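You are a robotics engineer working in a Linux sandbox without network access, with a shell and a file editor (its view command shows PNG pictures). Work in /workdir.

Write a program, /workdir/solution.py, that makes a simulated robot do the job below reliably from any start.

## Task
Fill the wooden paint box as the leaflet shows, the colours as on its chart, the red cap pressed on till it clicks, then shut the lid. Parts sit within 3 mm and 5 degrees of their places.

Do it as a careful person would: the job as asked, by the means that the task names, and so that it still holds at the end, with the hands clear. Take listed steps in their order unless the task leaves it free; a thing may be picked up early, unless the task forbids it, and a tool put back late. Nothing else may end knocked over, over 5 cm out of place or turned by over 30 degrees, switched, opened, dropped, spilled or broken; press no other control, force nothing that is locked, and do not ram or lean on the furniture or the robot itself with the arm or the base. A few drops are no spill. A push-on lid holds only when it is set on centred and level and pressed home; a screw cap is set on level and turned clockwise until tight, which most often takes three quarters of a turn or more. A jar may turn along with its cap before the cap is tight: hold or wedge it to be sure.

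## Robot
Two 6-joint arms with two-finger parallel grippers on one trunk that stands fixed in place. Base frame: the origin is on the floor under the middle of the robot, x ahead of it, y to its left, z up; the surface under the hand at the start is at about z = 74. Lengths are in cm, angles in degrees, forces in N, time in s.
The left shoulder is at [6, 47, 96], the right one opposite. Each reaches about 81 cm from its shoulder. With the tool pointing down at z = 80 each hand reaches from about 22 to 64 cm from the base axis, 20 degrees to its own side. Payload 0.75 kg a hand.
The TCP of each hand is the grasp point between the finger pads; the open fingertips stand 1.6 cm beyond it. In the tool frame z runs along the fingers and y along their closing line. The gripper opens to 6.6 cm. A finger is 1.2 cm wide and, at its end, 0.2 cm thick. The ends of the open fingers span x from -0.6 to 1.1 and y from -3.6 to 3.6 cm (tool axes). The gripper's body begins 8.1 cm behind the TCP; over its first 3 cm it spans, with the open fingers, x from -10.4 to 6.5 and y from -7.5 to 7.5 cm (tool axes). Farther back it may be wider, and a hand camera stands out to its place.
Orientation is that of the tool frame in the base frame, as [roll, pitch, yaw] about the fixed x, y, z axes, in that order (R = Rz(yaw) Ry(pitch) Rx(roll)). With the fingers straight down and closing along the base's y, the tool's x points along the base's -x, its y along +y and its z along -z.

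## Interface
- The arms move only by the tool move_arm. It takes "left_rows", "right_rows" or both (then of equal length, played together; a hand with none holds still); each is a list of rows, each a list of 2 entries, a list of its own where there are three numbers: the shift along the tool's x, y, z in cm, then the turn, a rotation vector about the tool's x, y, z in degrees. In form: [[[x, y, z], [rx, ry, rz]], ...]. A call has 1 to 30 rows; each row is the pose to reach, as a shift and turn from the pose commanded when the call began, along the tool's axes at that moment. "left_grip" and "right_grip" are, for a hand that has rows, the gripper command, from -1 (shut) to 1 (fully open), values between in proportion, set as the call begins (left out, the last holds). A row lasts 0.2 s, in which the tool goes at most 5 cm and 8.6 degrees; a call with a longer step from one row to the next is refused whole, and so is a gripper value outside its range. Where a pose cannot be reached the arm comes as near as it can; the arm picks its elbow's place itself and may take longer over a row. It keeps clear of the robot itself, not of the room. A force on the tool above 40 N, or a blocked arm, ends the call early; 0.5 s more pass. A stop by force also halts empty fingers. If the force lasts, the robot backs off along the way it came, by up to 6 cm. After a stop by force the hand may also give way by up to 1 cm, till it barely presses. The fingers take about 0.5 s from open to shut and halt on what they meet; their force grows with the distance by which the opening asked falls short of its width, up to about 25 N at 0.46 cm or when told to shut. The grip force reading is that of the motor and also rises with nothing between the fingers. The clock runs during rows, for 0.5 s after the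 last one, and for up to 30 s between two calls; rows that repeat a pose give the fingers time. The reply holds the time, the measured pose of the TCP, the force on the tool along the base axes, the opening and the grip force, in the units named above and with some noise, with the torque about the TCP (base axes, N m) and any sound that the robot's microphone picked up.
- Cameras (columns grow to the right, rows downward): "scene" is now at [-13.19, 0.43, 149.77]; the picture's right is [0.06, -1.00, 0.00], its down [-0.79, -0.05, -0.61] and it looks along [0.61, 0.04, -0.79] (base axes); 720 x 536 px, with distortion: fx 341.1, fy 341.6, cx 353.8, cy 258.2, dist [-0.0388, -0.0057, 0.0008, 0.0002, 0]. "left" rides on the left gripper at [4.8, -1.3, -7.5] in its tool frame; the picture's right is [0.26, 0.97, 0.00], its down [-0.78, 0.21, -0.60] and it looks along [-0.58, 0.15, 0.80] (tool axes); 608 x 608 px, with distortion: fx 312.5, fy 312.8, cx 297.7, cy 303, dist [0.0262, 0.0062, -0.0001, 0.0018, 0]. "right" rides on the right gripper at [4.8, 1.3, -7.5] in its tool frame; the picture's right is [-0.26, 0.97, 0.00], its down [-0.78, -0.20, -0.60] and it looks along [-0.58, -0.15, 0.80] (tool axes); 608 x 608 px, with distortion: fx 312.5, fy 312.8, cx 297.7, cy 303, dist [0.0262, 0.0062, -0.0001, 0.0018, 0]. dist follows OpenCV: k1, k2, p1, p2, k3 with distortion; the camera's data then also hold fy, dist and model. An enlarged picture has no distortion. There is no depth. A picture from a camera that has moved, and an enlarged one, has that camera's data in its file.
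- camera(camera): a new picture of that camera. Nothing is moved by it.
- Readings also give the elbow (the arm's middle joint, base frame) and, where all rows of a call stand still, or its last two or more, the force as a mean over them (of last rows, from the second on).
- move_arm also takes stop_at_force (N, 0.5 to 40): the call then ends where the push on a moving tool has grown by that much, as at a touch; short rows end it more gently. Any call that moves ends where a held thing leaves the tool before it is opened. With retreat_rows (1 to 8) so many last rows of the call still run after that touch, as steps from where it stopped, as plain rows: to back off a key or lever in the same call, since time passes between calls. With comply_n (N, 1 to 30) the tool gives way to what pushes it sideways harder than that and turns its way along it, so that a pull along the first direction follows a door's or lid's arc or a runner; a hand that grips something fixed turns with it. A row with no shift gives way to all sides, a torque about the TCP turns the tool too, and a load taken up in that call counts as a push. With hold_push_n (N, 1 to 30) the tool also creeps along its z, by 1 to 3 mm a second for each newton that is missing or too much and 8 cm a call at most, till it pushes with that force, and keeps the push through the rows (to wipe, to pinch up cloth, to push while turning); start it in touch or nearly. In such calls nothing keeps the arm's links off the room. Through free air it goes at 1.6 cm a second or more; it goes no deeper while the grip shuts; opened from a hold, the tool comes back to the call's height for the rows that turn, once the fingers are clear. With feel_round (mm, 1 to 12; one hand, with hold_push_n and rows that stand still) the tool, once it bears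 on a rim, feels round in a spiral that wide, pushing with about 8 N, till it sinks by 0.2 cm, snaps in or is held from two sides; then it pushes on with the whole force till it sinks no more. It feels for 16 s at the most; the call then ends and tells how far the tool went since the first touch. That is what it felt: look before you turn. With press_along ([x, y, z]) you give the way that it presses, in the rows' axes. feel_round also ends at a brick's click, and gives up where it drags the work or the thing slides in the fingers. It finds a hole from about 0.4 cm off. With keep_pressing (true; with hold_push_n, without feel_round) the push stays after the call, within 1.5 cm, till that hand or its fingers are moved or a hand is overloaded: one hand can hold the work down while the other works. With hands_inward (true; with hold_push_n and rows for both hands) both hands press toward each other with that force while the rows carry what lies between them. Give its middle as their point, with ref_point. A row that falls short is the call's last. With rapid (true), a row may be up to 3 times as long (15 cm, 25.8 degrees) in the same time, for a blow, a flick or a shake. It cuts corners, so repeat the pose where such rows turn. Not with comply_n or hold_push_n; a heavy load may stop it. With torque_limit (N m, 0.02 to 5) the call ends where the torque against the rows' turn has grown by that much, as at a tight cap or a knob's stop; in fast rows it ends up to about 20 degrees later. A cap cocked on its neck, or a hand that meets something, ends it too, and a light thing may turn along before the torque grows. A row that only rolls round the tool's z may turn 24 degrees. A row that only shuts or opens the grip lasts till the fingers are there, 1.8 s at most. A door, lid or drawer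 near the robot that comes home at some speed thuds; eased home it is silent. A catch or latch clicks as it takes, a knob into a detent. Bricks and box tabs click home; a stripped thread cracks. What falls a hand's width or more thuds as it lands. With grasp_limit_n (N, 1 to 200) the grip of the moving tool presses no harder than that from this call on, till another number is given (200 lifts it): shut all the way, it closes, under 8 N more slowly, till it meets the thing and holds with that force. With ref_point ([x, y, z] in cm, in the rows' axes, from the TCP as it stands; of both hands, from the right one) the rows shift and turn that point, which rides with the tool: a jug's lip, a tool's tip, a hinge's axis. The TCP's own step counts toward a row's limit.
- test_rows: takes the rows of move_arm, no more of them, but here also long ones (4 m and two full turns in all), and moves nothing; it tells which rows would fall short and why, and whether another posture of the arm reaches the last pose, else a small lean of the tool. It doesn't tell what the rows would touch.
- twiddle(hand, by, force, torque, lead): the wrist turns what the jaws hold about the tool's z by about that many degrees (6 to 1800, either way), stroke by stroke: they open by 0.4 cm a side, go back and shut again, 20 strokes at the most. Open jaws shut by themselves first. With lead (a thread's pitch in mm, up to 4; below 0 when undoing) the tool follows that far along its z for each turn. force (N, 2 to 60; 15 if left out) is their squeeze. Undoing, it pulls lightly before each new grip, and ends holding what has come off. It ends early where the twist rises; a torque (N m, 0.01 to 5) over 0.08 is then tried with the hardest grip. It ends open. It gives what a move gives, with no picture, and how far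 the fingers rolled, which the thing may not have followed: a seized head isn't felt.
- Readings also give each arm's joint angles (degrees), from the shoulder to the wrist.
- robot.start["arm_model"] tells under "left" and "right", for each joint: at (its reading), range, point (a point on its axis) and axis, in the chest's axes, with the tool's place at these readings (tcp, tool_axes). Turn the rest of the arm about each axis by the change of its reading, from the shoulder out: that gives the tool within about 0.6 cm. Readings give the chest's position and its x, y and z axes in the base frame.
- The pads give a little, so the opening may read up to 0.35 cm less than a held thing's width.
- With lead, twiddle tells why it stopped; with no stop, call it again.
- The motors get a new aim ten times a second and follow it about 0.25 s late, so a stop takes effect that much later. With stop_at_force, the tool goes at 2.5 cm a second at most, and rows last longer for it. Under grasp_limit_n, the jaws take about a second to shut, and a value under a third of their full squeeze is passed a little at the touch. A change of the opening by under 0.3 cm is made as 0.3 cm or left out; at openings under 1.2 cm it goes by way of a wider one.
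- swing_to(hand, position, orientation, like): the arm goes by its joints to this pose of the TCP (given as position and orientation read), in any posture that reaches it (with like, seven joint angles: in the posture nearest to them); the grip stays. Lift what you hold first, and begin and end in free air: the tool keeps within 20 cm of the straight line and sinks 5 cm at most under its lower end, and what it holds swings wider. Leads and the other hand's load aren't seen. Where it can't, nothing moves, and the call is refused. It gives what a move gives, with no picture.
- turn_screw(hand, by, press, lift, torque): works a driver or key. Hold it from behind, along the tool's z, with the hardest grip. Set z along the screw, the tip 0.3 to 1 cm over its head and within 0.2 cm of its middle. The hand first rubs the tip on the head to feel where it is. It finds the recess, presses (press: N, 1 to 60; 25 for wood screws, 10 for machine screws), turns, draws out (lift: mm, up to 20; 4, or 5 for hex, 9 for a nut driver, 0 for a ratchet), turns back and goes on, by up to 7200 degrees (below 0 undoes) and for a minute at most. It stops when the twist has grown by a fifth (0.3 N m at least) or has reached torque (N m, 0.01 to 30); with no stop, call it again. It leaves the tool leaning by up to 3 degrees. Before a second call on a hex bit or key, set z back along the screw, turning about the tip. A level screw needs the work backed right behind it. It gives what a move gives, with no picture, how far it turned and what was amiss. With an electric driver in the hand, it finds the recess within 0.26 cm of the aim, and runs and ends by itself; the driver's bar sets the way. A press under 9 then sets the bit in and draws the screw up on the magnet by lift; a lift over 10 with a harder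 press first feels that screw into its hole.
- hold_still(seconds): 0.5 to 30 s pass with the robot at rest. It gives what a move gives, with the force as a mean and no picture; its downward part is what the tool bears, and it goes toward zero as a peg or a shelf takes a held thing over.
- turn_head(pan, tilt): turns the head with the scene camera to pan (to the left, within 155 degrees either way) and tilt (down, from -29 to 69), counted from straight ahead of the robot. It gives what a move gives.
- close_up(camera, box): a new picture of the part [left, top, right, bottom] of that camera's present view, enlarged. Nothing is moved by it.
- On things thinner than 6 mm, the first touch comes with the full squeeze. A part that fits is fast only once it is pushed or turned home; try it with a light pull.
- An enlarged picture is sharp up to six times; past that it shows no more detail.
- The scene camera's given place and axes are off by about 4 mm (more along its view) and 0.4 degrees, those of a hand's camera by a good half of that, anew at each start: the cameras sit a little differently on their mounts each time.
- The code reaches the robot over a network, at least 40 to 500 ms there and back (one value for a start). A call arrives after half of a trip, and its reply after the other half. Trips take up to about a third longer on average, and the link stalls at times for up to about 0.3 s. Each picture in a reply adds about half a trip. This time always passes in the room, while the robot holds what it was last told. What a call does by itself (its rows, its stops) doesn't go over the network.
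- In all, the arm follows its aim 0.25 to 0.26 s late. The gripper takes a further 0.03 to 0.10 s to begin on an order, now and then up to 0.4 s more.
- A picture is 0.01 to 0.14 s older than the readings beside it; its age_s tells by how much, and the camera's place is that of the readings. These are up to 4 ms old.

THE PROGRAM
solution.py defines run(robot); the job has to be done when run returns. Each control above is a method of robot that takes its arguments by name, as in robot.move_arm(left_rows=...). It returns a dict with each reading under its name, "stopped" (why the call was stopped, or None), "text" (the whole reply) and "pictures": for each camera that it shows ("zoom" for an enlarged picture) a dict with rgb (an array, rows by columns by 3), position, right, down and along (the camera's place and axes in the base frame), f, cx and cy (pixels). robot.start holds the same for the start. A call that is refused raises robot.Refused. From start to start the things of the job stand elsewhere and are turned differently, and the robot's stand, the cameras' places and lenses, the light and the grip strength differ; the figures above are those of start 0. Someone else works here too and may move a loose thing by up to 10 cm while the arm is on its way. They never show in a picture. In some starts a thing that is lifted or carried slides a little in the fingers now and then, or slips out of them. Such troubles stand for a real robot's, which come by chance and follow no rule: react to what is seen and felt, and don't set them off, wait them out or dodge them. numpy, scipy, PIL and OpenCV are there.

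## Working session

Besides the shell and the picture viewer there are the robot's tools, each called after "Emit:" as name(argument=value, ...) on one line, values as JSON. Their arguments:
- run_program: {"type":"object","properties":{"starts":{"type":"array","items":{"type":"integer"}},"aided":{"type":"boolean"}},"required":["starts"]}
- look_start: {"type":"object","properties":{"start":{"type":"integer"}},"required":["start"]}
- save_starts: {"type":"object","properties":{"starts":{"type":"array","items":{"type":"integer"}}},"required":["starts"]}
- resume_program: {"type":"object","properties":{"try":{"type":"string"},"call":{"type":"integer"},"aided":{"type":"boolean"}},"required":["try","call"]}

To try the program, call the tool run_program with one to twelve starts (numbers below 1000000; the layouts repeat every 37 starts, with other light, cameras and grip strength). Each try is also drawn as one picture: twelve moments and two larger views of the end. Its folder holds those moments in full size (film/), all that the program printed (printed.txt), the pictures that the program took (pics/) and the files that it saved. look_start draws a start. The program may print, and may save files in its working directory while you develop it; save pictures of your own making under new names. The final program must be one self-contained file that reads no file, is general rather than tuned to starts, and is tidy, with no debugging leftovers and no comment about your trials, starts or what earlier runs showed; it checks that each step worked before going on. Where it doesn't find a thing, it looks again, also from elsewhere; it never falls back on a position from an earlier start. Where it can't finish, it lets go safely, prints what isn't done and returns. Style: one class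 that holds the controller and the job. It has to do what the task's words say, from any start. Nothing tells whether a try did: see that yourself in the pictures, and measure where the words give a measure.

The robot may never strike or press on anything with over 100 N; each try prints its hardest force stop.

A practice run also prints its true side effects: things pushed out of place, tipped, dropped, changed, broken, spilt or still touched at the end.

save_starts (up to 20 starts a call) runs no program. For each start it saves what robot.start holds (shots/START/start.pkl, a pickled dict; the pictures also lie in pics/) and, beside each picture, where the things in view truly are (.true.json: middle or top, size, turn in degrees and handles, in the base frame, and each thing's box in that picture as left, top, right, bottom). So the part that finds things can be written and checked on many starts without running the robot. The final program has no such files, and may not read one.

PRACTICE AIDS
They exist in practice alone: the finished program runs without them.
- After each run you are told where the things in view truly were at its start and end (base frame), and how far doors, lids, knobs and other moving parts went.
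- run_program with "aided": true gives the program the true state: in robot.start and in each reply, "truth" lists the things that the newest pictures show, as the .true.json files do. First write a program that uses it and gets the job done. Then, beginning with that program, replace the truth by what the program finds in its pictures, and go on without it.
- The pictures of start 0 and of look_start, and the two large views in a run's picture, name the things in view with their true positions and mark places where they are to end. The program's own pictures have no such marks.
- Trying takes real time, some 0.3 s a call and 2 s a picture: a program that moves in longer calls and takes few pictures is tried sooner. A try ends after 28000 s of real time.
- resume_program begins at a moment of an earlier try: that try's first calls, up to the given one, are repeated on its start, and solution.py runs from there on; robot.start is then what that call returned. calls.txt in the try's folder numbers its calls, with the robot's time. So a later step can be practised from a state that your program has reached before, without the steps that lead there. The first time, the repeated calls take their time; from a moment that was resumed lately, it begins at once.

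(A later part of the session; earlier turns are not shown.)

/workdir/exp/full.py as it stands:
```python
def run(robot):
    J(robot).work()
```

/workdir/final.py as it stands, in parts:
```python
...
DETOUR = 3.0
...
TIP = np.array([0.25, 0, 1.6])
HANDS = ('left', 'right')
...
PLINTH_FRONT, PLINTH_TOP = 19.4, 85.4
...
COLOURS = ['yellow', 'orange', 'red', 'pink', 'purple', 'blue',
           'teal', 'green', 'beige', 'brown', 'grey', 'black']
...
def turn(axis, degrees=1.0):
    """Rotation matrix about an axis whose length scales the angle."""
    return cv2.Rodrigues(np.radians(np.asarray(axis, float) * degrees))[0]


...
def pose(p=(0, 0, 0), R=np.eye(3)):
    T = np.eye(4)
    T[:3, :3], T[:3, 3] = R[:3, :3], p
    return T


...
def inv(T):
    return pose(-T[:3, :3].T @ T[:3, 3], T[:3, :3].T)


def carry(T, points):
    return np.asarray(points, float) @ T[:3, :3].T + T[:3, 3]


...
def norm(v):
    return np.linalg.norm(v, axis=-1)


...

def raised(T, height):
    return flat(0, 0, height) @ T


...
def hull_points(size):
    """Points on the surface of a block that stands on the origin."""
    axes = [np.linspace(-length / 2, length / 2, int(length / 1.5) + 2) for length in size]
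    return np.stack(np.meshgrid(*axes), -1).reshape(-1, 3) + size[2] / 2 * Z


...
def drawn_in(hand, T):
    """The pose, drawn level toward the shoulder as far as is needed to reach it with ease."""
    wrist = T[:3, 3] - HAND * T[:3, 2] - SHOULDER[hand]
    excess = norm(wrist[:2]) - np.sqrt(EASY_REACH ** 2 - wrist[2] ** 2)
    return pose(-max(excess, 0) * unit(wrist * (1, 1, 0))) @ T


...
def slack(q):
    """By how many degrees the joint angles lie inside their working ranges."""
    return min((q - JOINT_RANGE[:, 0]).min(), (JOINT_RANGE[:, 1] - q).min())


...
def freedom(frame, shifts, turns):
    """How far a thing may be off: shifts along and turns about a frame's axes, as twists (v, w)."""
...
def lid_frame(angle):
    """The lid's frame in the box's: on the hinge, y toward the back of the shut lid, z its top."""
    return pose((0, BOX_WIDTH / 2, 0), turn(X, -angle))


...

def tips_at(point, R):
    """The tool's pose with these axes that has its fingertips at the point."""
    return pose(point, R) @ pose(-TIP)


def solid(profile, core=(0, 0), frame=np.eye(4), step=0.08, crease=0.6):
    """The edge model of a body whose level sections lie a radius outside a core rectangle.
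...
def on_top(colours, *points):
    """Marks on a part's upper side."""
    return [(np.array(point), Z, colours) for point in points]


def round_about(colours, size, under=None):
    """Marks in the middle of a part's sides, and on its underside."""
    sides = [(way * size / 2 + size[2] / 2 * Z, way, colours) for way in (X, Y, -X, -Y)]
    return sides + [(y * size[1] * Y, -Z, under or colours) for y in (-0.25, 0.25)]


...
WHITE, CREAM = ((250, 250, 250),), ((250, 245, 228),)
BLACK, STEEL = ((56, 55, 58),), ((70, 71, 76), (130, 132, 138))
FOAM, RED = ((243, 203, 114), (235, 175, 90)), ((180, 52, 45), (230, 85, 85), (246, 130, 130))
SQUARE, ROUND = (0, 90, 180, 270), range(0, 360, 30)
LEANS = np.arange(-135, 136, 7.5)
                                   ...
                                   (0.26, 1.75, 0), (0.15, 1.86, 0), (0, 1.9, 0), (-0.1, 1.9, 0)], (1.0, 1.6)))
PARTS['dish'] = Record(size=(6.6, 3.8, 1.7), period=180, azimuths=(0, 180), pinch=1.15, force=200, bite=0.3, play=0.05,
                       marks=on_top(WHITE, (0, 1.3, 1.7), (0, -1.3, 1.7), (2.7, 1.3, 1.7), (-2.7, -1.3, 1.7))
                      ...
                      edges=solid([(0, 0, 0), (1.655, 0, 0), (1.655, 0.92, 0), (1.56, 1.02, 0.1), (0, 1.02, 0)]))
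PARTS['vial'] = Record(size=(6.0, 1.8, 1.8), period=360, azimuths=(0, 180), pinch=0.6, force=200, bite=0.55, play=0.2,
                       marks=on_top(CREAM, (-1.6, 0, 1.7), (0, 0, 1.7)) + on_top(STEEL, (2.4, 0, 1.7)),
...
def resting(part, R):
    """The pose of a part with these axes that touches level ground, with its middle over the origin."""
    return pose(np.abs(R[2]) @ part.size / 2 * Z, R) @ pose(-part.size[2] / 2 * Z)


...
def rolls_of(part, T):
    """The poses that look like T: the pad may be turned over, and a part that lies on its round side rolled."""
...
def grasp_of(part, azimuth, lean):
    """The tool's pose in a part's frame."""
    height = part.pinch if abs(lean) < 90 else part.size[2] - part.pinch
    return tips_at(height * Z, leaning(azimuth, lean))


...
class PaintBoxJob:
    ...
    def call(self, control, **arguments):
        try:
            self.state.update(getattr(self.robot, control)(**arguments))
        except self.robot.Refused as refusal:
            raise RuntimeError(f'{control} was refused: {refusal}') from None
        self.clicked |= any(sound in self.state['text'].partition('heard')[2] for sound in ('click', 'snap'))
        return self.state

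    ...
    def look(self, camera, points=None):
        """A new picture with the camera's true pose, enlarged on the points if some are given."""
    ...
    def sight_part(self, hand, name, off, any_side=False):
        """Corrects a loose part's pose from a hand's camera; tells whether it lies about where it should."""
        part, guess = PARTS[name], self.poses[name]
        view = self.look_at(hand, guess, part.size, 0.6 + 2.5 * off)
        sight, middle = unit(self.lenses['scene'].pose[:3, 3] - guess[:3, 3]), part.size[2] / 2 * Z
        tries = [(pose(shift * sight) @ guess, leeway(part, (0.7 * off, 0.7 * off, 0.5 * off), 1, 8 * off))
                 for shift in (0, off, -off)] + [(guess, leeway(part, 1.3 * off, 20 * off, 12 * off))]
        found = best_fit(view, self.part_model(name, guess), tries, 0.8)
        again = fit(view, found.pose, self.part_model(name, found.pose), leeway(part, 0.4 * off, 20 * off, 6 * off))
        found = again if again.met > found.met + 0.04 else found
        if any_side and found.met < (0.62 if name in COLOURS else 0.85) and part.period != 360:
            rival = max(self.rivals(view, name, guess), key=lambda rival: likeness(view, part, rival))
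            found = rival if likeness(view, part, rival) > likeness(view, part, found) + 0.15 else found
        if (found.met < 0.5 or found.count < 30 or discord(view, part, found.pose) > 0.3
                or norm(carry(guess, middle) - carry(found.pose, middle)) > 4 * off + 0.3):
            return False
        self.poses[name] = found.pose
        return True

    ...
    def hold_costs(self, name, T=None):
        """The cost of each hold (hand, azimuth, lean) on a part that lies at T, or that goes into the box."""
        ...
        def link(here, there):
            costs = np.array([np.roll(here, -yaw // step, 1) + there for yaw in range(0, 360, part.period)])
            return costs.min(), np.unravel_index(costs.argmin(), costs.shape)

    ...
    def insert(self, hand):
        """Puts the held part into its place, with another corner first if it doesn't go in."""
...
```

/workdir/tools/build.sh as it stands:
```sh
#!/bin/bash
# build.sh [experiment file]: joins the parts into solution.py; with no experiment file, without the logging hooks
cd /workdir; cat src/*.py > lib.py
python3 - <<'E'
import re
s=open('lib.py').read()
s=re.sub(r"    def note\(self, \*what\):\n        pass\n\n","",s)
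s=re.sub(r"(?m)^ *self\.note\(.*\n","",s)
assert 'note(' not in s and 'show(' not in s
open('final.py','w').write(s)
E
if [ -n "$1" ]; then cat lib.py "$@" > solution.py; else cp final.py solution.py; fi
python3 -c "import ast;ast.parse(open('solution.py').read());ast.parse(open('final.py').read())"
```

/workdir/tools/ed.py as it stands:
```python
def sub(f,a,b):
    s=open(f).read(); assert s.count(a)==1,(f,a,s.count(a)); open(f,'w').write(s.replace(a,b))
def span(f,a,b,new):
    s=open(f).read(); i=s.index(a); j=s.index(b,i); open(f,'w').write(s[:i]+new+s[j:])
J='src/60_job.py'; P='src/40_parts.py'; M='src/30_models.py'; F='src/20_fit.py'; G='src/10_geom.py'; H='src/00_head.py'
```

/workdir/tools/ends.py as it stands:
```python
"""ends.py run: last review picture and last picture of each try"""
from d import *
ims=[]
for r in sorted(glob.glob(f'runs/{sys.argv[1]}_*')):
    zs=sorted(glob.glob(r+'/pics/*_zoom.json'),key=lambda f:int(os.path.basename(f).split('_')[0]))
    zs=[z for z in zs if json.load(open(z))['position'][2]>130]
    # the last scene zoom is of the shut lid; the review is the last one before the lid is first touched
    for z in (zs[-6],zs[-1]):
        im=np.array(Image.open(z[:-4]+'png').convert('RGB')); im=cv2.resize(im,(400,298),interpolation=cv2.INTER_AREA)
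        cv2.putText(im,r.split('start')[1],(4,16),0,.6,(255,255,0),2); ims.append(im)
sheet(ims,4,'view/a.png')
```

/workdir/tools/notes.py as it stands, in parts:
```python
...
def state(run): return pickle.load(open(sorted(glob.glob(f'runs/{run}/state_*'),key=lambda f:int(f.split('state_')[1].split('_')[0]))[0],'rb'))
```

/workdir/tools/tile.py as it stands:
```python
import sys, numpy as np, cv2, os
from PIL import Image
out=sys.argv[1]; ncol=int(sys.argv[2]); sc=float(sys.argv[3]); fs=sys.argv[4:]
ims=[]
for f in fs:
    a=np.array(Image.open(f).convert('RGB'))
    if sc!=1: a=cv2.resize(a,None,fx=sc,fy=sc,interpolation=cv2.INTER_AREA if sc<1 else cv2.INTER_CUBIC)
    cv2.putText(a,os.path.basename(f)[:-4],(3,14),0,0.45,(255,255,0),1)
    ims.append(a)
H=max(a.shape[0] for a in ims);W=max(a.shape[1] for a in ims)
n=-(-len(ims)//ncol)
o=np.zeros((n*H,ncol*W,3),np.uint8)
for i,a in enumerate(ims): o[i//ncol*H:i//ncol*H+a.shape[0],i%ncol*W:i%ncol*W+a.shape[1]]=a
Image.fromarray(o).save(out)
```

```bash
cd /workdir && python3 - <<'E'
import sys; sys.path.insert(0,'tools')
from ed import *
sub(J,"if any_side and found.met < (0.62 if name in COLOURS else 0.85) and part.period != 360:","if any_side and found.met < (0.85 if name == 'pad' else 0.62) and part.period != 360:")
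E
tools/build.sh; awk 'length>120 {print FILENAME": "FNR": "$0}' final.py; grep -A3 " 988.9" runs/043_start1012/log.txt | head -5 | cut -c1-150
```

```text
final.py: 586:     return np.array([[x, side * y, TIP[2] - back] for x, y in ((low, inner), (high, inner), (high, outer), (low, outer))])
final.py: 748:                       marks=on_top(STEEL, (0, -0.6, 2), (0, 0.6, 2)) + round_about(STEEL + ((170, 140, 105), (120, 150, 135)), (3.2, 3.2, 1.6)),
final.py: 767: PARTS['brush'] = Record(size=(15.4, 1.15, 1.15), period=360, azimuths=(0, 180), pinch=0.3, force=200, bite=0.65, play=0.2,
final.py: 815:     return [resting(part, R) for R in [np.eye(3), turn(X, 180)] + [turn(axis, 90) for axis in sides[:1 + (part.period != 30)]]]
final.py: 888:     """The point of a part that goes first: a corner that finds the pocket's wall, or the cap's side that hooks the neck."""
final.py: 897:     """A part's pose in the box's frame on its way in: shifted toward its stop, one corner at a depth, tilted by a share."""
final.py: 991:         self.call('swing_to', hand=hand, position=arm.aim[:3, 3].tolist(), like=list(self.state[f'{hand}_joint angles']),
final.py: 1098:             a, b = (drawn_in(hand, raised(T, max(0, floor + rise - carry(T, points)[:, 2].min()))) for T in (start, goal))
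final.py: 1187:             chosen.append(max(options, key=lambda option: min(norm(option.posture - other.posture) for other in chosen)))
final.py: 1297:         x = max(x, self.room.front + 9 - min(weight[0], 0), PLINTH_FRONT + 2 - points[points[:, 2] < PLINTH_TOP, 0].min())
final.py: 1497:         return self.look(hand, carry(raised(T, -margin / 2), hull_points(np.add(size, (2 * margin, 2 * margin, margin)))))
final.py: 1541:             cost = max(cost, 6 * np.exp(-slack(q) / 8) + 4 * max(0, 1.3 - wide) + np.interp(close, (-0.15, 0.2, 0.35), (22, 1.8, 0)))
final.py: 1603:         start, T = min(((self.hold_costs(name, T), T) for T in rolls_of(part, self.poses[name])), key=lambda option: option[0].min())
final.py: 1613:                     onward = min([direct] + [link(table, other)[0] + DETOUR + rest for other, rest in zip(tables, last)])
final.py: 1619:         return Record(hand=HANDS[hand], grasp=grasp_of(part, part.azimuths[azimuth], LEANS[lean]), place=place, cost=cost)
final.py: 1897:         tries = [(self.box @ lid_frame(angle), np.vstack([freedom(inv(lid_frame(angle)), (off, off, off / 3), (0, 0, 5 * off)),
final.py: 1918:         """Pinches the lid's tab lightly, so that it can turn between the fingers, and eases the lid down to an angle."""
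 988.9 #607 box box [-0.09 -0.06  0.1 ] [ 0.1 -0.   0.2] met 0.87 n 251  
 988.9 #607 edge pad rival 0.94
 988.9 #607 seated pad [-0.   -0.04 -0.02] [-0.   0.  -0.4] met 0.92 n 89 disc 0.05 
 988.9 #607 snug pad snug 0.92 loose 0.92 discord 0.06 [-0.   -0.04 -0.02] [-0.   0.  -0.4]
 988.9 #607 PLAN dish right az 0 lean -7 cost 2.2 stage None
```

```bash
cd /workdir && cp -r src /tmp/src_bak_043 && python3 - <<'E'
import sys; sys.path.insert(0,'tools')
from ed import *
sub(M,"    return np.array([[x, side * y, TIP[2] - back] for x, y in ((low, inner), (high, inner), (high, outer), (low, outer))])",
"""    corners = (low, inner), (high, inner), (high, outer), (low, outer)
    return np.array([[x, side * y, TIP[2] - back] for x, y in corners])""")
sub(P,"""marks=on_top(STEEL, (0, -0.6, 2), (0, 0.6, 2)) + round_about(STEEL + ((170, 140, 105), (120, 150, 135)), (3.2, 3.2, 1.6)),""",
"""marks=on_top(STEEL, (0, -0.6, 2), (0, 0.6, 2)) + round_about(STEEL + MIRRORED, (3.2, 3.2, 1.6)),""")
sub(P,"BLACK, STEEL = ((56, 55, 58),), ((70, 71, 76), (130, 132, 138))\n","BLACK, STEEL = ((56, 55, 58),), ((70, 71, 76), (130, 132, 138))\nMIRRORED = ((170, 140, 105), (120, 150, 135))\n")
sub(P,"""PARTS['brush'] = Record(size=(15.4, 1.15, 1.15), period=360, azimuths=(0, 180), pinch=0.3, force=200, bite=0.65, play=0.2,
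""","""PARTS['brush'] = Record(size=(15.4, 1.15, 1.15), period=360, azimuths=LONG, pinch=0.3, force=200, bite=0.65, play=0.2,
""")
sub(P,"period=360, azimuths=(0, 180), pinch=0.6","period=360, azimuths=LONG, pinch=0.6")
sub(P,"period=180, azimuths=(0, 180), pinch=1.15","period=180, azimuths=LONG, pinch=1.15")
sub(P,"SQUARE, ROUND = (0, 90, 180, 270), range(0, 360, 30)","LONG, SQUARE, ROUND = (0, 180), (0, 90, 180, 270), range(0, 360, 30)")
sub(P,"    return [resting(part, R) for R in [np.eye(3), turn(X, 180)] + [turn(axis, 90) for axis in sides[:1 + (part.period != 30)]]]",
"""    on_sides = [turn(axis, 90) for axis in sides[:1 + (part.period != 30)]]
    return [resting(part, R) for R in [np.eye(3), turn(X, 180)] + on_sides]""")
sub(P,"""The point of a part that goes first: a corner that finds the pocket's wall, or the cap's side that hooks the neck.""",
"""The point that goes first: a corner that finds the pocket's wall, or the cap's side that hooks the neck.""")
sub(P,"""A part's pose in the box's frame on its way in: shifted toward its stop, one corner at a depth, tilted by a share.""",
"""A part's pose in the box on its way in: shifted toward its stop, one corner at a depth, tilted by a share.""")
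sub(J,"""        self.call('swing_to', hand=hand, position=arm.aim[:3, 3].tolist(), like=list(self.state[f'{hand}_joint angles']),
                  orientation=Rotation.from_matrix(arm.aim[:3, :3]).as_euler('xyz', degrees=True).tolist())
""","""        self.call('swing_to', hand=hand, position=arm.aim[:3, 3].tolist(),
                  orientation=Rotation.from_matrix(arm.aim[:3, :3]).as_euler('xyz', degrees=True).tolist(),
                  like=list(self.state[f'{hand}_joint angles']))
""")
sub(J,"""            a, b = (drawn_in(hand, raised(T, max(0, floor + rise - carry(T, points)[:, 2].min()))) for T in (start, goal))
""","""            a, b = (drawn_in(hand, raised(T, max(0, floor + rise - carry(T, points)[:, 2].min())))
                    for T in (start, goal))
""")
sub(J,"""            chosen.append(max(options, key=lambda option: min(norm(option.posture - other.posture) for other in chosen)))
""","""            postures = np.array([option.posture for option in chosen])
            chosen.append(max(options, key=lambda option: norm(postures - option.posture).min()))
""")
sub(J,"""        x = max(x, self.room.front + 9 - min(weight[0], 0), PLINTH_FRONT + 2 - points[points[:, 2] < PLINTH_TOP, 0].min())
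""","""        nearest = points[points[:, 2] < PLINTH_TOP, 0].min()
        x = max(x, self.room.front + 9 - min(weight[0], 0), PLINTH_FRONT + 2 - nearest)
""")
sub(J,"""        return self.look(hand, carry(raised(T, -margin / 2), hull_points(np.add(size, (2 * margin, 2 * margin, margin)))))
""","""        return self.look(hand, carry(raised(T, -margin / 2), hull_points(size + margin * np.array([2, 2, 1]))))
""")
sub(J,"""            cost = max(cost, 6 * np.exp(-slack(q) / 8) + 4 * max(0, 1.3 - wide) + np.interp(close, (-0.15, 0.2, 0.35), (22, 1.8, 0)))
""","""            crowding = 4 * max(0, 1.3 - wide) + np.interp(close, (-0.15, 0.2, 0.35), (22, 1.8, 0))
            cost = max(cost, 6 * np.exp(-slack(q) / 8) + crowding)
""")
sub(J,"""        start, T = min(((self.hold_costs(name, T), T) for T in rolls_of(part, self.poses[name])), key=lambda option: option[0].min())
""","""        rolls = [(self.hold_costs(name, T), T) for T in rolls_of(part, self.poses[name])]
        start, T = min(rolls, key=lambda roll: roll[0].min())
""")
sub(J,"""                    onward = min([direct] + [link(table, other)[0] + DETOUR + rest for other, rest in zip(tables, last)])
""","""                    onward = min(direct, *(link(table, other)[0] + DETOUR + rest for other, rest in zip(tables, last)))
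""")
sub(J,"""        return Record(hand=HANDS[hand], grasp=grasp_of(part, part.azimuths[azimuth], LEANS[lean]), place=place, cost=cost)
""","""        grasp = grasp_of(part, part.azimuths[azimuth], LEANS[lean])
        return Record(hand=HANDS[hand], grasp=grasp, place=place, cost=cost)
""")
sub(J,"""        tries = [(self.box @ lid_frame(angle), np.vstack([freedom(inv(lid_frame(angle)), (off, off, off / 3), (0, 0, 5 * off)),
                                                          freedom(np.eye(4), 0, (2, 0, 0))])) for angle in angles]
""","""        tries, swing = [], freedom(np.eye(4), 0, (2, 0, 0))
        for angle in angles:
            slide = freedom(inv(lid_frame(angle)), (off, off, off / 3), (0, 0, 5 * off))
            tries.append((self.box @ lid_frame(angle), np.vstack([slide, swing])))
""")
sub(J,"""Pinches the lid's tab lightly, so that it can turn between the fingers, and eases the lid down to an angle.""",
"""Pinches the lid's tab lightly, so that it can turn between the fingers, and eases it down to an angle.""")
s=open(M).read()
t='''

def tips_at(point, R):
    """The tool's pose with these axes that has its fingertips at the point."""
    return pose(point, R) @ pose(-TIP)
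'''
sub(M,t,'')
sub(G,'''def raised(T, height):''',t.lstrip('\n')+'''

def raised(T, height):''')
E
tools/build.sh; awk 'length>120 {print FILENAME": "FNR": "$0}' final.py; python3 - <<'E'
import re
s=open('/workdir/final.py').read()
print(len(s.split('\n')), [s[m.start()-60:m.end()+30] for m in re.finditer(r'\n\n\n\n',s)], [s[m.start()-40:m.end()+30] for m in re.finditer(r'[^\n]\n\n?(def|class) ',s)])
E
tools/build.sh exp/common.py exp/full.py
```

```text
2031 [] ['um(1)) + np.minimum(out.max(1), 0)).min()\ndef view_of(picture):\n    """A pic', 'p.abs(carry(off, rim)[:, 2]).max() / 1.5)\nclass PaintBoxJob:\n    """The contro']
```

Emit:
run_program(starts=[1019,1020,1021,1023,1024,1025,1026,1027])

```text
start 1019: the program ran to its end; ended at 1194 s after 767 calls; force stops 0; side effects: none; picture: runs/044_start1019/film.png
truly, at the start (base frame, cm): wooden paint box middle [55.2, 1.7, 74.8], turned -8.0 degrees; yellow paint pan middle [42.5, 20.5, 75.2], turned -96.0 degrees; orange paint pan middle [62.6, 31.3, 75.2], turned -34.0 degrees; red paint pan middle [56.2, 19.5, 75.2], turned -92.0 degrees; pink paint pan middle [42.9, 26.3, 75.2], turned -97.0 degrees; purple paint pan middle [39.6, 39.4, 74.8], turned -123.0 degrees; blue paint pan middle [59.9, 39.1, 74.8], turned -97.0 degrees; teal paint pan middle [49.8, 25.8, 75.2], turned -92.0 degrees; green paint pan middle [49.4, 20.0, 75.2], turned -94.0 degrees; brown paint pan middle [51.9, 30.8, 75.2], turned -160.0 degrees; grey paint pan middle [37.2, 32.2, 74.8], turned 177.0 degrees; black paint pan middle [43.3, 32.1, 75.2], turned -98.0 degrees; mixing dish middle [48.4, -44.7, 74.8], turned -102.0 degrees; lifting pad middle [32.4, -31.6, 75.4], turned -49.0 degrees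; water pot middle [52.7, -33.6, 75.8], turned 143.0 degrees; travel brush middle [59.4, -28.5, 75.8], turned 176.0 degrees
truly, at the end (base frame, cm): wooden paint box middle [38.5, 1.3, 74.8], turned -110.0 degrees; yellow paint pan middle [46.5, 10.4, 75.7], turned 70.0 degrees; orange paint pan middle [45.5, 7.7, 75.7], turned 70.0 degrees; red paint pan middle [44.4, 5.0, 75.7], turned -110.0 degrees; pink paint pan middle [43.5, 2.3, 75.7], turned 70.0 degrees; purple paint pan middle [42.5, -0.5, 75.7], turned -110.0 degrees; blue paint pan middle [41.6, -3.1, 75.7], turned -110.0 degrees; teal paint pan middle [41.5, 12.3, 75.7], turned -110.0 degrees; green paint pan middle [40.5, 9.5, 75.7], turned -110.0 degrees; beige paint pan middle [39.6, 6.8, 75.7], turned 70.0 degrees; brown paint pan middle [38.6, 4.1, 75.7], turned 69.0 degrees; grey paint pan middle [37.6, 1.4, 75.7], turned -110.0 degrees; black paint pan middle [36.5, -1.3, 75.7], turned 70.0 degrees; mixing dish middle [39.5, -8.7, 75.7], turned -110.0 degrees; blue sieve middle [58.5, -57.7, 75.5], turned -120.0 degrees; red sieve middle [58.5, -68.5, 75.5], turned -69.0 degrees
The paint box is filled and shut.

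start 1020: the program ran to its end; ended at 984 s after 680 calls; force stops 0; side effects: none; picture: runs/044_start1020/film.png
truly, at the start (base frame, cm): wooden paint box middle [47.2, -1.6, 74.8], turned 158.0 degrees; yellow paint pan middle [37.7, 21.0, 75.2], turned -94.0 degrees; orange paint pan middle [60.6, 39.5, 74.8], turned 20.0 degrees; red paint pan middle [51.5, 20.5, 75.2], turned -90.0 degrees; pink paint pan middle [33.1, 41.2, 74.8], turned -38.0 degrees; purple paint pan middle [51.9, 32.1, 75.2], turned -97.0 degrees; blue paint pan middle [58.8, 31.8, 75.2], turned -88.0 degrees; teal paint pan middle [45.9, 29.0, 75.2], turned -123.0 degrees; green paint pan middle [44.6, 20.8, 75.2], turned -92.0 degrees; beige paint pan middle [58.4, 20.2, 75.2], turned -88.0 degrees; brown paint pan middle [38.4, 27.9, 75.2], turned 180.0 degrees; grey paint pan middle [55.8, 25.8, 75.2], turned -68.0 degrees; black paint pan middle [36.4, 33.9, 75.2], turned 139.0 degrees; mixing dish middle [34.7, -30.2, 75.6], turned -50.0 degrees; lifting pad middle [50.7, -37.1, 75.7], turned 62.0 degrees; water pot middle [45.3, -33.2, 75.8], turned -94.0 degrees
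truly, at the end (base frame, cm): wooden paint box middle [39.4, 2.6, 74.8], turned -95.0 degrees; yellow paint pan middle [44.7, 13.5, 75.7], turned 85.0 degrees; orange paint pan middle [44.4, 10.5, 75.7], turned 85.0 degrees; red paint pan middle [44.2, 7.6, 75.7], turned -95.0 degrees; pink paint pan middle [43.9, 4.7, 75.7], turned 85.0 degrees; purple paint pan middle [43.7, 1.9, 75.7], turned -95.0 degrees; blue paint pan middle [43.5, -1.0, 75.7], turned -95.0 degrees; teal paint pan middle [39.4, 13.9, 75.7], turned 85.0 degrees; green paint pan middle [39.2, 11.0, 75.7], turned -95.0 degrees; beige paint pan middle [38.9, 8.1, 75.7], turned -95.0 degrees; brown paint pan middle [38.7, 5.2, 75.7], turned -95.0 degrees; grey paint pan middle [38.5, 2.3, 75.7], turned -94.0 degrees; black paint pan middle [38.2, -0.5, 75.7], turned -95.0 degrees; mixing dish middle [43.0, -6.9, 75.7], turned 85.0 degrees; water pot cap middle [38.0, -4.4, 76.7], turned 146.0 degrees; blue sieve middle [58.5, -57.7, 75.5], turned -120.0 degrees
The paint box is filled and shut.

start 1021: the program ran to its end; ended at 1437 s after 808 calls; force stops 0; side effects: none; picture: runs/044_start1021/film.png
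truly, at the start (base frame, cm): wooden paint box middle [55.8, -4.9, 74.8], turned 107.0 degrees; yellow paint pan middle [35.2, 16.2, 75.2], turned -92.0 degrees; orange paint pan middle [49.1, 34.4, 74.8], turned -175.0 degrees; red paint pan middle [49.0, 16.2, 75.2], turned -88.0 degrees; pink paint pan middle [56.4, 26.5, 75.2], turned -10.0 degrees; purple paint pan middle [63.4, 27.0, 74.8], turned 14.0 degrees; blue paint pan middle [51.5, 29.3, 75.2], turned 107.0 degrees; teal paint pan middle [36.8, 23.1, 75.2], turned 83.0 degrees; green paint pan middle [42.1, 16.2, 75.2], turned -90.0 degrees; beige paint pan middle [55.9, 16.2, 75.2], turned -86.0 degrees; brown paint pan middle [45.4, 26.9, 75.2], turned -151.0 degrees; grey paint pan middle [56.9, 34.4, 74.8], turned -56.0 degrees; black paint pan middle [35.2, 27.8, 75.2], turned -94.0 degrees; mixing dish middle [47.8, -47.7, 74.8], turned 175.0 degrees; lifting pad middle [32.0, -37.6, 75.4], turned -180.0 degrees; water pot middle [54.6, -41.8, 75.8], turned 164.0 degrees
truly, at the end (base frame, cm): wooden paint box middle [37.7, -2.3, 74.8], turned -95.0 degrees; yellow paint pan middle [43.0, 8.6, 75.7], turned 85.0 degrees; orange paint pan middle [42.7, 5.7, 75.7], turned -95.0 degrees; red paint pan middle [42.5, 2.8, 75.7], turned -95.0 degrees; pink paint pan middle [42.3, -0.1, 75.7], turned -95.0 degrees; purple paint pan middle [42.0, -3.0, 75.7], turned -95.0 degrees; blue paint pan middle [41.8, -5.9, 75.7], turned -95.0 degrees; teal paint pan middle [37.7, 9.0, 75.7], turned -95.0 degrees; green paint pan middle [37.5, 6.1, 75.7], turned -95.0 degrees; beige paint pan middle [37.2, 3.2, 75.7], turned -95.0 degrees; brown paint pan middle [37.0, 0.3, 75.7], turned -95.0 degrees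; grey paint pan middle [36.8, -2.6, 75.7], turned -95.0 degrees; black paint pan middle [36.5, -5.4, 75.7], turned 85.0 degrees; mixing dish middle [41.3, -11.8, 75.7], turned -95.0 degrees; blue sieve middle [58.5, -62.7, 75.5], turned -120.0 degrees; sundries board middle [47.5, -34.0, 74.8], turned -90.0 degrees
The paint box is filled and shut.

start 1023: the program ran to its end; ended at 1231 s after 764 calls; force stops 0; side effects: none; picture: runs/044_start1023/film.png
truly, at the start (base frame, cm): wooden paint box middle [49.6, -1.5, 74.8], turned -86.0 degrees; yellow paint pan middle [42.4, 20.4, 75.2], turned -95.0 degrees; orange paint pan middle [63.4, 25.0, 75.2], turned -93.0 degrees; red paint pan middle [56.2, 19.7, 75.2], turned -91.0 degrees; pink paint pan middle [41.2, 27.0, 75.2], turned 46.0 degrees; purple paint pan middle [60.9, 31.5, 75.2], turned 44.0 degrees; blue paint pan middle [52.0, 38.8, 74.8], turned -90.0 degrees; teal paint pan middle [47.7, 27.7, 75.2], turned 79.0 degrees; green paint pan middle [49.3, 20.0, 75.2], turned -93.0 degrees; beige paint pan middle [63.1, 19.3, 75.2], turned -89.0 degrees; brown paint pan middle [50.3, 32.8, 75.2], turned 63.0 degrees; grey paint pan middle [56.5, 25.4, 75.2], turned -87.0 degrees; black paint pan middle [43.1, 32.0, 75.2], turned -97.0 degrees; mixing dish middle [57.7, -39.3, 75.5], turned -35.0 degrees; lifting pad middle [48.8, -44.7, 74.9], turned 11.0 degrees; water pot middle [44.8, -33.5, 75.8], turned 147.0 degrees
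truly, at the end (base frame, cm): wooden paint box middle [42.8, -1.6, 74.8], turned -97.0 degrees; yellow paint pan middle [48.5, 9.1, 75.7], turned 83.0 degrees; pink paint pan middle [47.4, 0.4, 75.7], turned 83.0 degrees; purple paint pan middle [47.1, -2.4, 75.7], turned 83.0 degrees; blue paint pan middle [46.8, -5.3, 75.7], turned -97.0 degrees; teal paint pan middle [43.3, 9.7, 75.7], turned 83.0 degrees; green paint pan middle [42.9, 6.8, 75.7], turned -97.0 degrees; brown paint pan middle [42.2, 1.1, 75.7], turned -97.0 degrees; black paint pan middle [41.5, -4.6, 75.7], turned 83.0 degrees
The paint box is filled and shut.

start 1024: the program ran to its end; ended at 1311 s after 750 calls; force stops 0; side effects: none; picture: runs/044_start1024/film.png
truly, at the start (base frame, cm): wooden paint box middle [54.1, -7.7, 74.8], turned -166.0 degrees; yellow paint pan middle [42.2, 16.2, 75.2], turned -92.0 degrees; orange paint pan middle [62.9, 22.0, 75.2], turned -90.0 degrees; red paint pan middle [56.0, 16.2, 75.2], turned -88.0 degrees; pink paint pan middle [42.2, 22.0, 75.2], turned -93.0 degrees; purple paint pan middle [56.0, 27.8, 75.2], turned -95.0 degrees; blue paint pan middle [61.8, 29.7, 75.2], turned -60.0 degrees; teal paint pan middle [54.7, 22.5, 75.2], turned -23.0 degrees; green paint pan middle [49.1, 16.2, 75.2], turned -90.0 degrees; beige paint pan middle [62.9, 16.2, 75.2], turned -86.0 degrees; brown paint pan middle [49.1, 27.8, 75.2], turned -89.0 degrees; grey paint pan middle [55.6, 34.1, 74.8], turned -96.0 degrees; black paint pan middle [36.1, 24.1, 74.8], turned -173.0 degrees; mixing dish middle [51.6, -30.2, 75.6], turned 144.0 degrees; lifting pad middle [41.5, -36.3, 75.7], turned -155.0 degrees; water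 pot middle [57.7, -42.5, 75.8], turned -74.0 degrees
truly, at the end (base frame, cm): wooden paint box middle [43.8, -2.2, 74.8], turned -97.0 degrees; yellow paint pan middle [49.5, 8.5, 75.7], turned -97.0 degrees; orange paint pan middle [49.2, 5.6, 75.7], turned -97.0 degrees; red paint pan middle [48.8, 2.7, 75.7], turned -97.0 degrees; pink paint pan middle [48.4, -0.2, 75.7], turned 83.0 degrees; purple paint pan middle [48.1, -3.0, 75.7], turned -97.0 degrees; blue paint pan middle [47.8, -5.9, 75.7], turned -97.0 degrees; teal paint pan middle [44.3, 9.2, 75.7], turned -97.0 degrees; green paint pan middle [43.9, 6.3, 75.7], turned -98.0 degrees; beige paint pan middle [43.6, 3.4, 75.7], turned -98.0 degrees; brown paint pan middle [43.2, 0.6, 75.7], turned -97.0 degrees; grey paint pan middle [42.8, -2.3, 75.7], turned -97.0 degrees; blue sieve middle [63.5, -62.7, 75.5], turned -120.0 degrees
Trying again: the black has moved.
Trying again: the black has moved.
Trying again: the pot has moved.
The paint box is filled and shut.

start 1025: the program ran to its end; ended at 1033 s after 704 calls; force stops 0; side effects: none; picture: runs/044_start1025/film.png
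truly, at the start (base frame, cm): wooden paint box middle [50.7, 4.5, 74.8], turned 147.0 degrees; yellow paint pan middle [37.2, 26.2, 75.2], turned -92.0 degrees; orange paint pan middle [52.7, 31.0, 75.2], turned 161.0 degrees; red paint pan middle [51.0, 26.2, 75.2], turned -88.0 degrees; pink paint pan middle [37.2, 32.0, 75.2], turned -93.0 degrees; purple paint pan middle [51.0, 37.8, 75.2], turned -95.0 degrees; blue paint pan middle [58.1, 31.9, 75.2], turned 177.0 degrees; teal paint pan middle [46.9, 31.5, 75.2], turned -80.0 degrees; green paint pan middle [44.1, 26.2, 75.2], turned -90.0 degrees; beige paint pan middle [57.9, 26.2, 75.2], turned -86.0 degrees; brown paint pan middle [42.5, 36.6, 75.2], turned 147.0 degrees; grey paint pan middle [36.2, 44.4, 74.8], turned 172.0 degrees; black paint pan middle [37.2, 37.8, 75.2], turned -94.0 degrees; mixing dish middle [34.5, -37.9, 74.8], turned 26.0 degrees; lifting pad middle [47.5, -38.0, 74.9], turned -87.0 degrees; water pot middle [52.4, -29.7, 75.8], turned -37.0 degrees
truly, at the end (base frame, cm): wooden paint box middle [38.7, 2.5, 74.8], turned -94.0 degrees; yellow paint pan middle [43.9, 13.4, 75.7], turned 86.0 degrees; orange paint pan middle [43.7, 10.5, 75.7], turned 86.0 degrees; red paint pan middle [43.5, 7.6, 75.7], turned -94.0 degrees; pink paint pan middle [43.3, 4.7, 75.7], turned 86.0 degrees; purple paint pan middle [43.1, 1.8, 75.7], turned -94.0 degrees; blue paint pan middle [42.8, -1.1, 75.7], turned 86.0 degrees; teal paint pan middle [38.6, 13.8, 75.7], turned 86.0 degrees; green paint pan middle [38.4, 10.9, 75.7], turned 86.0 degrees; beige paint pan middle [38.2, 8.0, 75.7], turned -95.0 degrees; brown paint pan middle [37.9, 5.1, 75.7], turned -94.0 degrees; grey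 paint pan middle [37.8, 2.2, 75.7], turned -95.0 degrees; black paint pan middle [37.6, -0.6, 75.7], turned 85.0 degrees; mixing dish middle [42.4, -7.0, 75.7], turned 86.0 degrees; blue sieve middle [58.5, -52.7, 75.5], turned -120.0 degrees; red sieve middle [58.5, -63.5, 75.5], turned -69.0 degrees
The paint box is filled and shut.

start 1026: the program ran to its end; ended at 1239 s after 708 calls; force stops 0; side effects: none; picture: runs/044_start1026/film.png
truly, at the start (base frame, cm): wooden paint box middle [50.6, -3.8, 74.8], turned -6.0 degrees; yellow paint pan middle [42.1, 21.2, 75.2], turned -92.0 degrees; orange paint pan middle [62.8, 27.0, 75.2], turned -90.0 degrees; red paint pan middle [55.9, 21.2, 75.2], turned -88.0 degrees; pink paint pan middle [40.0, 28.7, 75.2], turned 2.0 degrees; purple paint pan middle [60.5, 39.3, 74.8], turned -98.0 degrees; blue paint pan middle [62.8, 32.8, 75.2], turned -86.0 degrees; teal paint pan middle [47.3, 29.4, 75.2], turned 168.0 degrees; green paint pan middle [49.0, 21.2, 75.2], turned -90.0 degrees; beige paint pan middle [62.8, 21.2, 75.2], turned -86.0 degrees; brown paint pan middle [53.2, 39.4, 74.8], turned 91.0 degrees; grey paint pan middle [55.9, 27.0, 75.2], turned -83.0 degrees; black paint pan middle [38.1, 39.4, 74.8], turned -62.0 degrees; mixing dish middle [43.6, -25.4, 75.6], turned 10.0 degrees; lifting pad middle [37.2, -44.5, 74.9], turned 7.0 degrees; water pot middle [66.0, -39.3, 75.0], turned -42.0 degrees
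truly, at the end (base frame, cm): wooden paint box middle [44.0, 3.0, 74.8], turned -95.0 degrees; yellow paint pan middle [49.4, 13.8, 75.7], turned 85.0 degrees; orange paint pan middle [49.1, 10.9, 75.7], turned 85.0 degrees; red paint pan middle [48.8, 8.1, 75.7], turned -95.0 degrees; pink paint pan middle [48.6, 5.2, 75.7], turned 85.0 degrees; purple paint pan middle [48.3, 2.3, 75.7], turned -95.0 degrees; blue paint pan middle [48.0, -0.6, 75.7], turned -95.0 degrees; teal paint pan middle [44.1, 14.3, 75.7], turned -96.0 degrees; green paint pan middle [43.9, 11.5, 75.7], turned -96.0 degrees; beige paint pan middle [43.6, 8.6, 75.7], turned -96.0 degrees; brown paint pan middle [43.3, 5.7, 75.7], turned 84.0 degrees; grey paint pan middle [43.1, 2.8, 75.7], turned -96.0 degrees; black paint pan middle [42.8, -0.1, 75.7], turned 84.0 degrees; mixing dish middle [47.5, -6.4, 75.7], turned 84.0 degrees
The paint box is filled and shut.

start 1027: the program ran to its end; ended at 1307 s after 816 calls; force stops 0; side effects: none; picture: runs/044_start1027/film.png
truly, at the start (base frame, cm): wooden paint box middle [56.6, 3.3, 74.8], turned 170.0 degrees; yellow paint pan middle [43.5, 25.8, 75.2], turned -93.0 degrees; orange paint pan middle [64.3, 31.2, 75.2], turned -91.0 degrees; red paint pan middle [57.3, 25.5, 75.2], turned -89.0 degrees; pink paint pan middle [43.6, 31.6, 75.2], turned -94.0 degrees; purple paint pan middle [58.5, 35.7, 75.2], turned 132.0 degrees; blue paint pan middle [45.8, 37.5, 75.2], turned 160.0 degrees; teal paint pan middle [51.7, 31.2, 75.2], turned -29.0 degrees; green paint pan middle [50.4, 25.7, 75.2], turned -91.0 degrees; beige paint pan middle [64.2, 25.4, 75.2], turned -87.0 degrees; brown paint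 pan middle [50.7, 37.3, 75.2], turned -91.0 degrees; grey paint pan middle [48.2, 44.5, 74.8], turned 63.0 degrees; black paint pan middle [37.8, 44.2, 74.8], turned -76.0 degrees; mixing dish middle [43.6, -19.5, 75.6], turned 2.0 degrees; lifting pad middle [41.2, -28.2, 75.7], turned -113.0 degrees; water pot middle [56.3, -26.6, 75.8], turned -96.0 degrees
truly, at the end (base frame, cm): wooden paint box middle [42.1, 3.0, 74.8], turned -94.0 degrees; yellow paint pan middle [47.3, 14.0, 75.7], turned 86.0 degrees; orange paint pan middle [47.1, 11.1, 75.7], turned 86.0 degrees; red paint pan middle [46.9, 8.2, 75.7], turned -94.0 degrees; pink paint pan middle [46.7, 5.3, 75.7], turned 86.0 degrees; purple paint pan middle [46.4, 2.4, 75.7], turned 86.0 degrees; blue paint pan middle [46.3, -0.5, 75.7], turned -94.0 degrees; teal paint pan middle [42.0, 14.3, 75.7], turned -94.0 degrees; green paint pan middle [41.8, 11.5, 75.7], turned -94.0 degrees; beige paint pan middle [41.5, 8.5, 75.7], turned -94.0 degrees; brown paint pan middle [41.4, 5.6, 75.7], turned -94.0 degrees; grey paint pan middle [41.2, 2.8, 75.7], turned 86.0 degrees; black paint pan middle [41.0, -0.1, 75.7], turned 86.0 degrees; mixing dish middle [45.9, -6.3, 75.7], turned -94.0 degrees; water pot cap middle [40.8, -3.9, 76.7], turned 164.0 degrees
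The paint box is filled and shut.
```

```bash
cd /workdir && python3 tools/ends.py 044 && for r in runs/044_*; do echo == $r; grep -E "ERR|STOP|SOUND|TEXT" $r/log.txt | cut -c1-170; done; grep -B3 ERR runs/044_start1024/log.txt | cut -c1-140
```

```text
== runs/044_start1019
1000.2 #648 SOUND heard: snap
== runs/044_start1020
 812.8 #568 SOUND heard: snap
== runs/044_start1021
1219.9 #697 SOUND heard: snap
== runs/044_start1023
1028.3 #650 SOUND heard: snap
== runs/044_start1024
 822.8 #481 ERR black the black has moved
 840.8 #491 ERR black the black has moved
 912.9 #527 ERR pot the pot has moved
1110.0 #641 SOUND heard: snap
== runs/044_start1025
 866.7 #596 SOUND heard: snap
== runs/044_start1026
1013.1 #589 SOUND heard: snap
== runs/044_start1027
1098.0 #695 SOUND heard: snap
 813.3 #475 PLAN black left az 0 lean -22 cost 4.4 stage None
 819.4 #478 sight black [ 0.05 -0.29 -0.27] [ 0.1 -3.2 -0.5] met 0.64 n 245 disc 0.02 
 822.8 #481 sight black [-0.    0.05  0.03] [ 1.2  1.  -0.1] met 0.49 n 146 disc 0.03 
 822.8 #481 ERR black the black has moved
 829.1 #485 PLAN black left az 0 lean -22 cost 4.5 stage None
 837.5 #488 sight black [-0.17 -0.36 -0.58] [-0.5 -1.3 -0.6] met 0.63 n 242 disc 0.03 
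 840.8 #491 sight black [-0.02  0.03  0.05] [ 1.3  0.9 -0.1] met 0.50 n 147 disc 0.03 
 840.8 #491 ERR black the black has moved
--
 894.3 #520 PLAN pot right az 180 lean -7 cost 0.6 stage None
 908.8 #524 sight pot [ 0.73 -0.02 -0.75] [-0.6 -0.6  0. ] met 0.55 n 273 disc 0.09 
 912.9 #527 sight pot [-0.07 -0.02 -0.16] [-0.7  0.3  0. ] met 0.46 n 225 disc 0.05 
 912.9 #527 ERR pot the pot has moved
```

View /workdir/view/a.png

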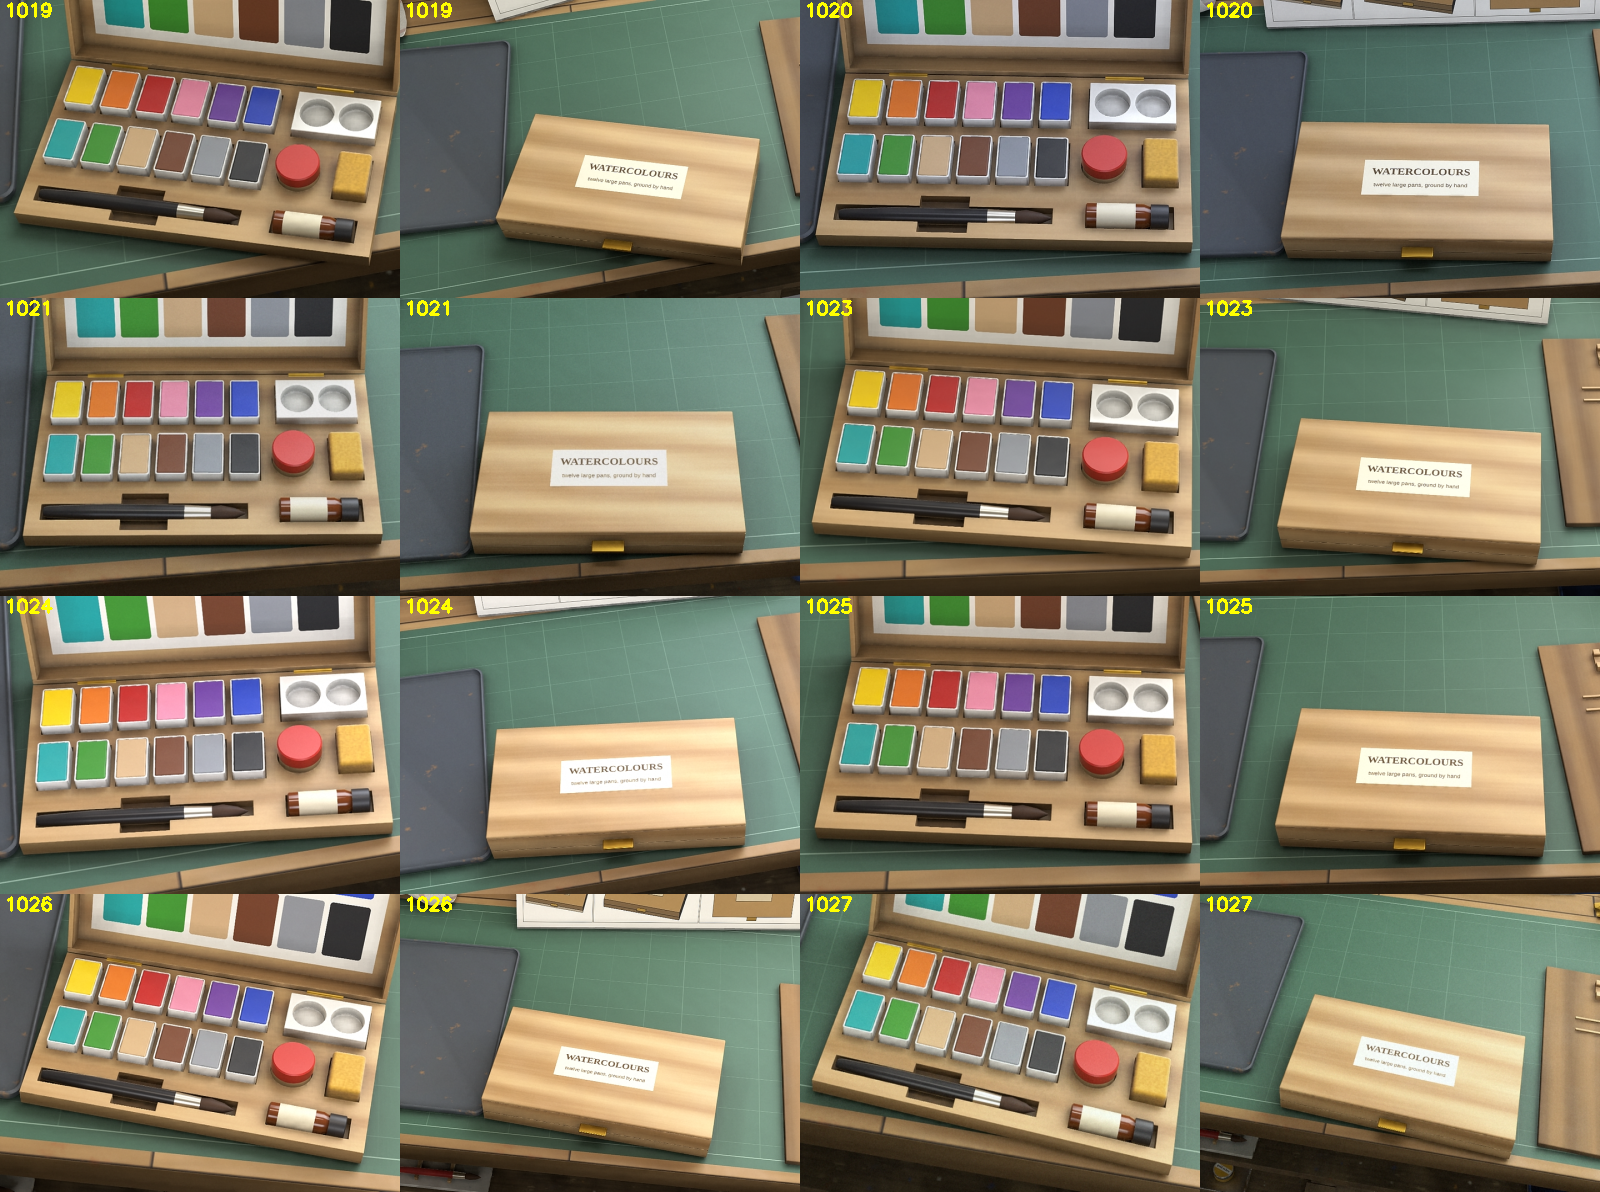

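```bash
cd /workdir && r=runs/044_start1024 && python3 tools/tile.py view/a.png 4 0.7 $r/n0478_sight_black.jpg $r/n0481_sight_black.jpg $r/n0524_sight_pot.jpg $r/n0527_sight_pot.jpg; grep -E " (sight|load|seated) " $r/log.txt | awk '{for(i=1;i<=NF;i++) if($i=="met") printf "%s:%s:%s ", $3,$4,$(i+1)}' | fold -w 200; grep calib $r/log.txt | cut -c1-260
```

```text
sight:yellow:0.85 sight:yellow:0.78 load:yellow:0.83 seated:yellow:0.88 sight:orange:0.82 sight:orange:0.79 load:orange:0.85 seated:orange:0.99 sight:red:0.74 sight:red:0.65 load:red:0.86 seated:red:0
.85 sight:pink:0.97 sight:pink:0.89 load:pink:0.83 seated:pink:0.98 sight:purple:0.65 sight:purple:0.66 load:purple:0.71 sight:purple:0.84 sight:purple:0.81 load:purple:0.94 seated:purple:0.93 sight:b
lue:0.69 sight:blue:0.72 load:blue:0.78 sight:blue:0.84 sight:blue:0.80 load:blue:0.93 seated:blue:0.96 sight:teal:0.81 sight:teal:0.70 load:teal:0.85 load:teal:0.86 seated:teal:0.99 sight:green:0.69 
sight:green:0.65 load:green:0.65 load:green:0.66 load:green:0.66 seated:green:0.78 sight:beige:0.94 sight:beige:0.91 load:beige:0.92 seated:beige:0.88 sight:brown:0.63 sight:brown:0.64 load:brown:0.67
 seated:brown:0.69 sight:grey:0.80 sight:grey:0.72 load:grey:0.80 seated:grey:0.86 sight:black:0.64 sight:black:0.49 sight:black:0.63 sight:black:0.50 sight:black:0.70 sight:black:0.66 load:black:0.65
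 seated:black:0.92 sight:pot:0.55 sight:pot:0.46 sight:pot:0.76 sight:pot:0.78 load:pot:0.78 seated:pot:0.70 sight:pad:0.93 sight:pad:0.90 load:pad:0.69 seated:pad:0.90 sight:dish:0.88 sight:dish:0.82
 load:dish:0.81 seated:dish:0.85 seated:yellow:0.84 seated:orange:0.82 seated:red:0.77 seated:pink:0.89 seated:purple:0.88 seated:blue:0.83 seated:teal:0.91 seated:green:0.89 seated:beige:0.93 seated:
brown:0.80 seated:grey:0.92 seated:black:0.77 seated:pot:0.84 seated:pad:0.93 seated:dish:0.87 sight:cap:0.97 sight:cap:0.98 load:cap:0.72 seated:cap:0.88 sight:vial:0.82 sight:vial:0.82 load:vial:0.8
0 seated:vial:0.75 sight:brush:0.76 sight:brush:0.73 load:brush:0.69 seated:brush:0.74 seated:yellow:0.83 seated:orange:0.82 seated:red:0.78 seated:pink:0.88 seated:purple:0.90 seated:blue:0.89 seated
:teal:0.92 seated:green:0.90 seated:beige:0.93 seated:brown:0.81 seated:grey:0.93 seated:black:0.79 seated:pad:0.94 seated:dish:0.86 seated:cap:0.92 seated:vial:0.80 seated:brush:0.76   61.3 #29 calib left 4 7 [1.   0.99 1.   1.   1.   0.95 0.99] [-0.62 -0.18  0.06  1.64  0.91 -2.29 -0.03  0.19 -0.04 -0.22  0.26  0.01  0.03  0.03 -0.06 -0.13 -0.14  0.01]
 114.5 #53 calib right 4 7 [0.98 1.   0.91 1.   0.97 0.99 0.97] [ 1.2   0.03  0.29 -3.25 -0.89  0.25 -0.1   0.29  0.06 -0.12 -0.12 -0.01  0.14  0.01 -0.05 -0.02 -0.07  0.  ]
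```

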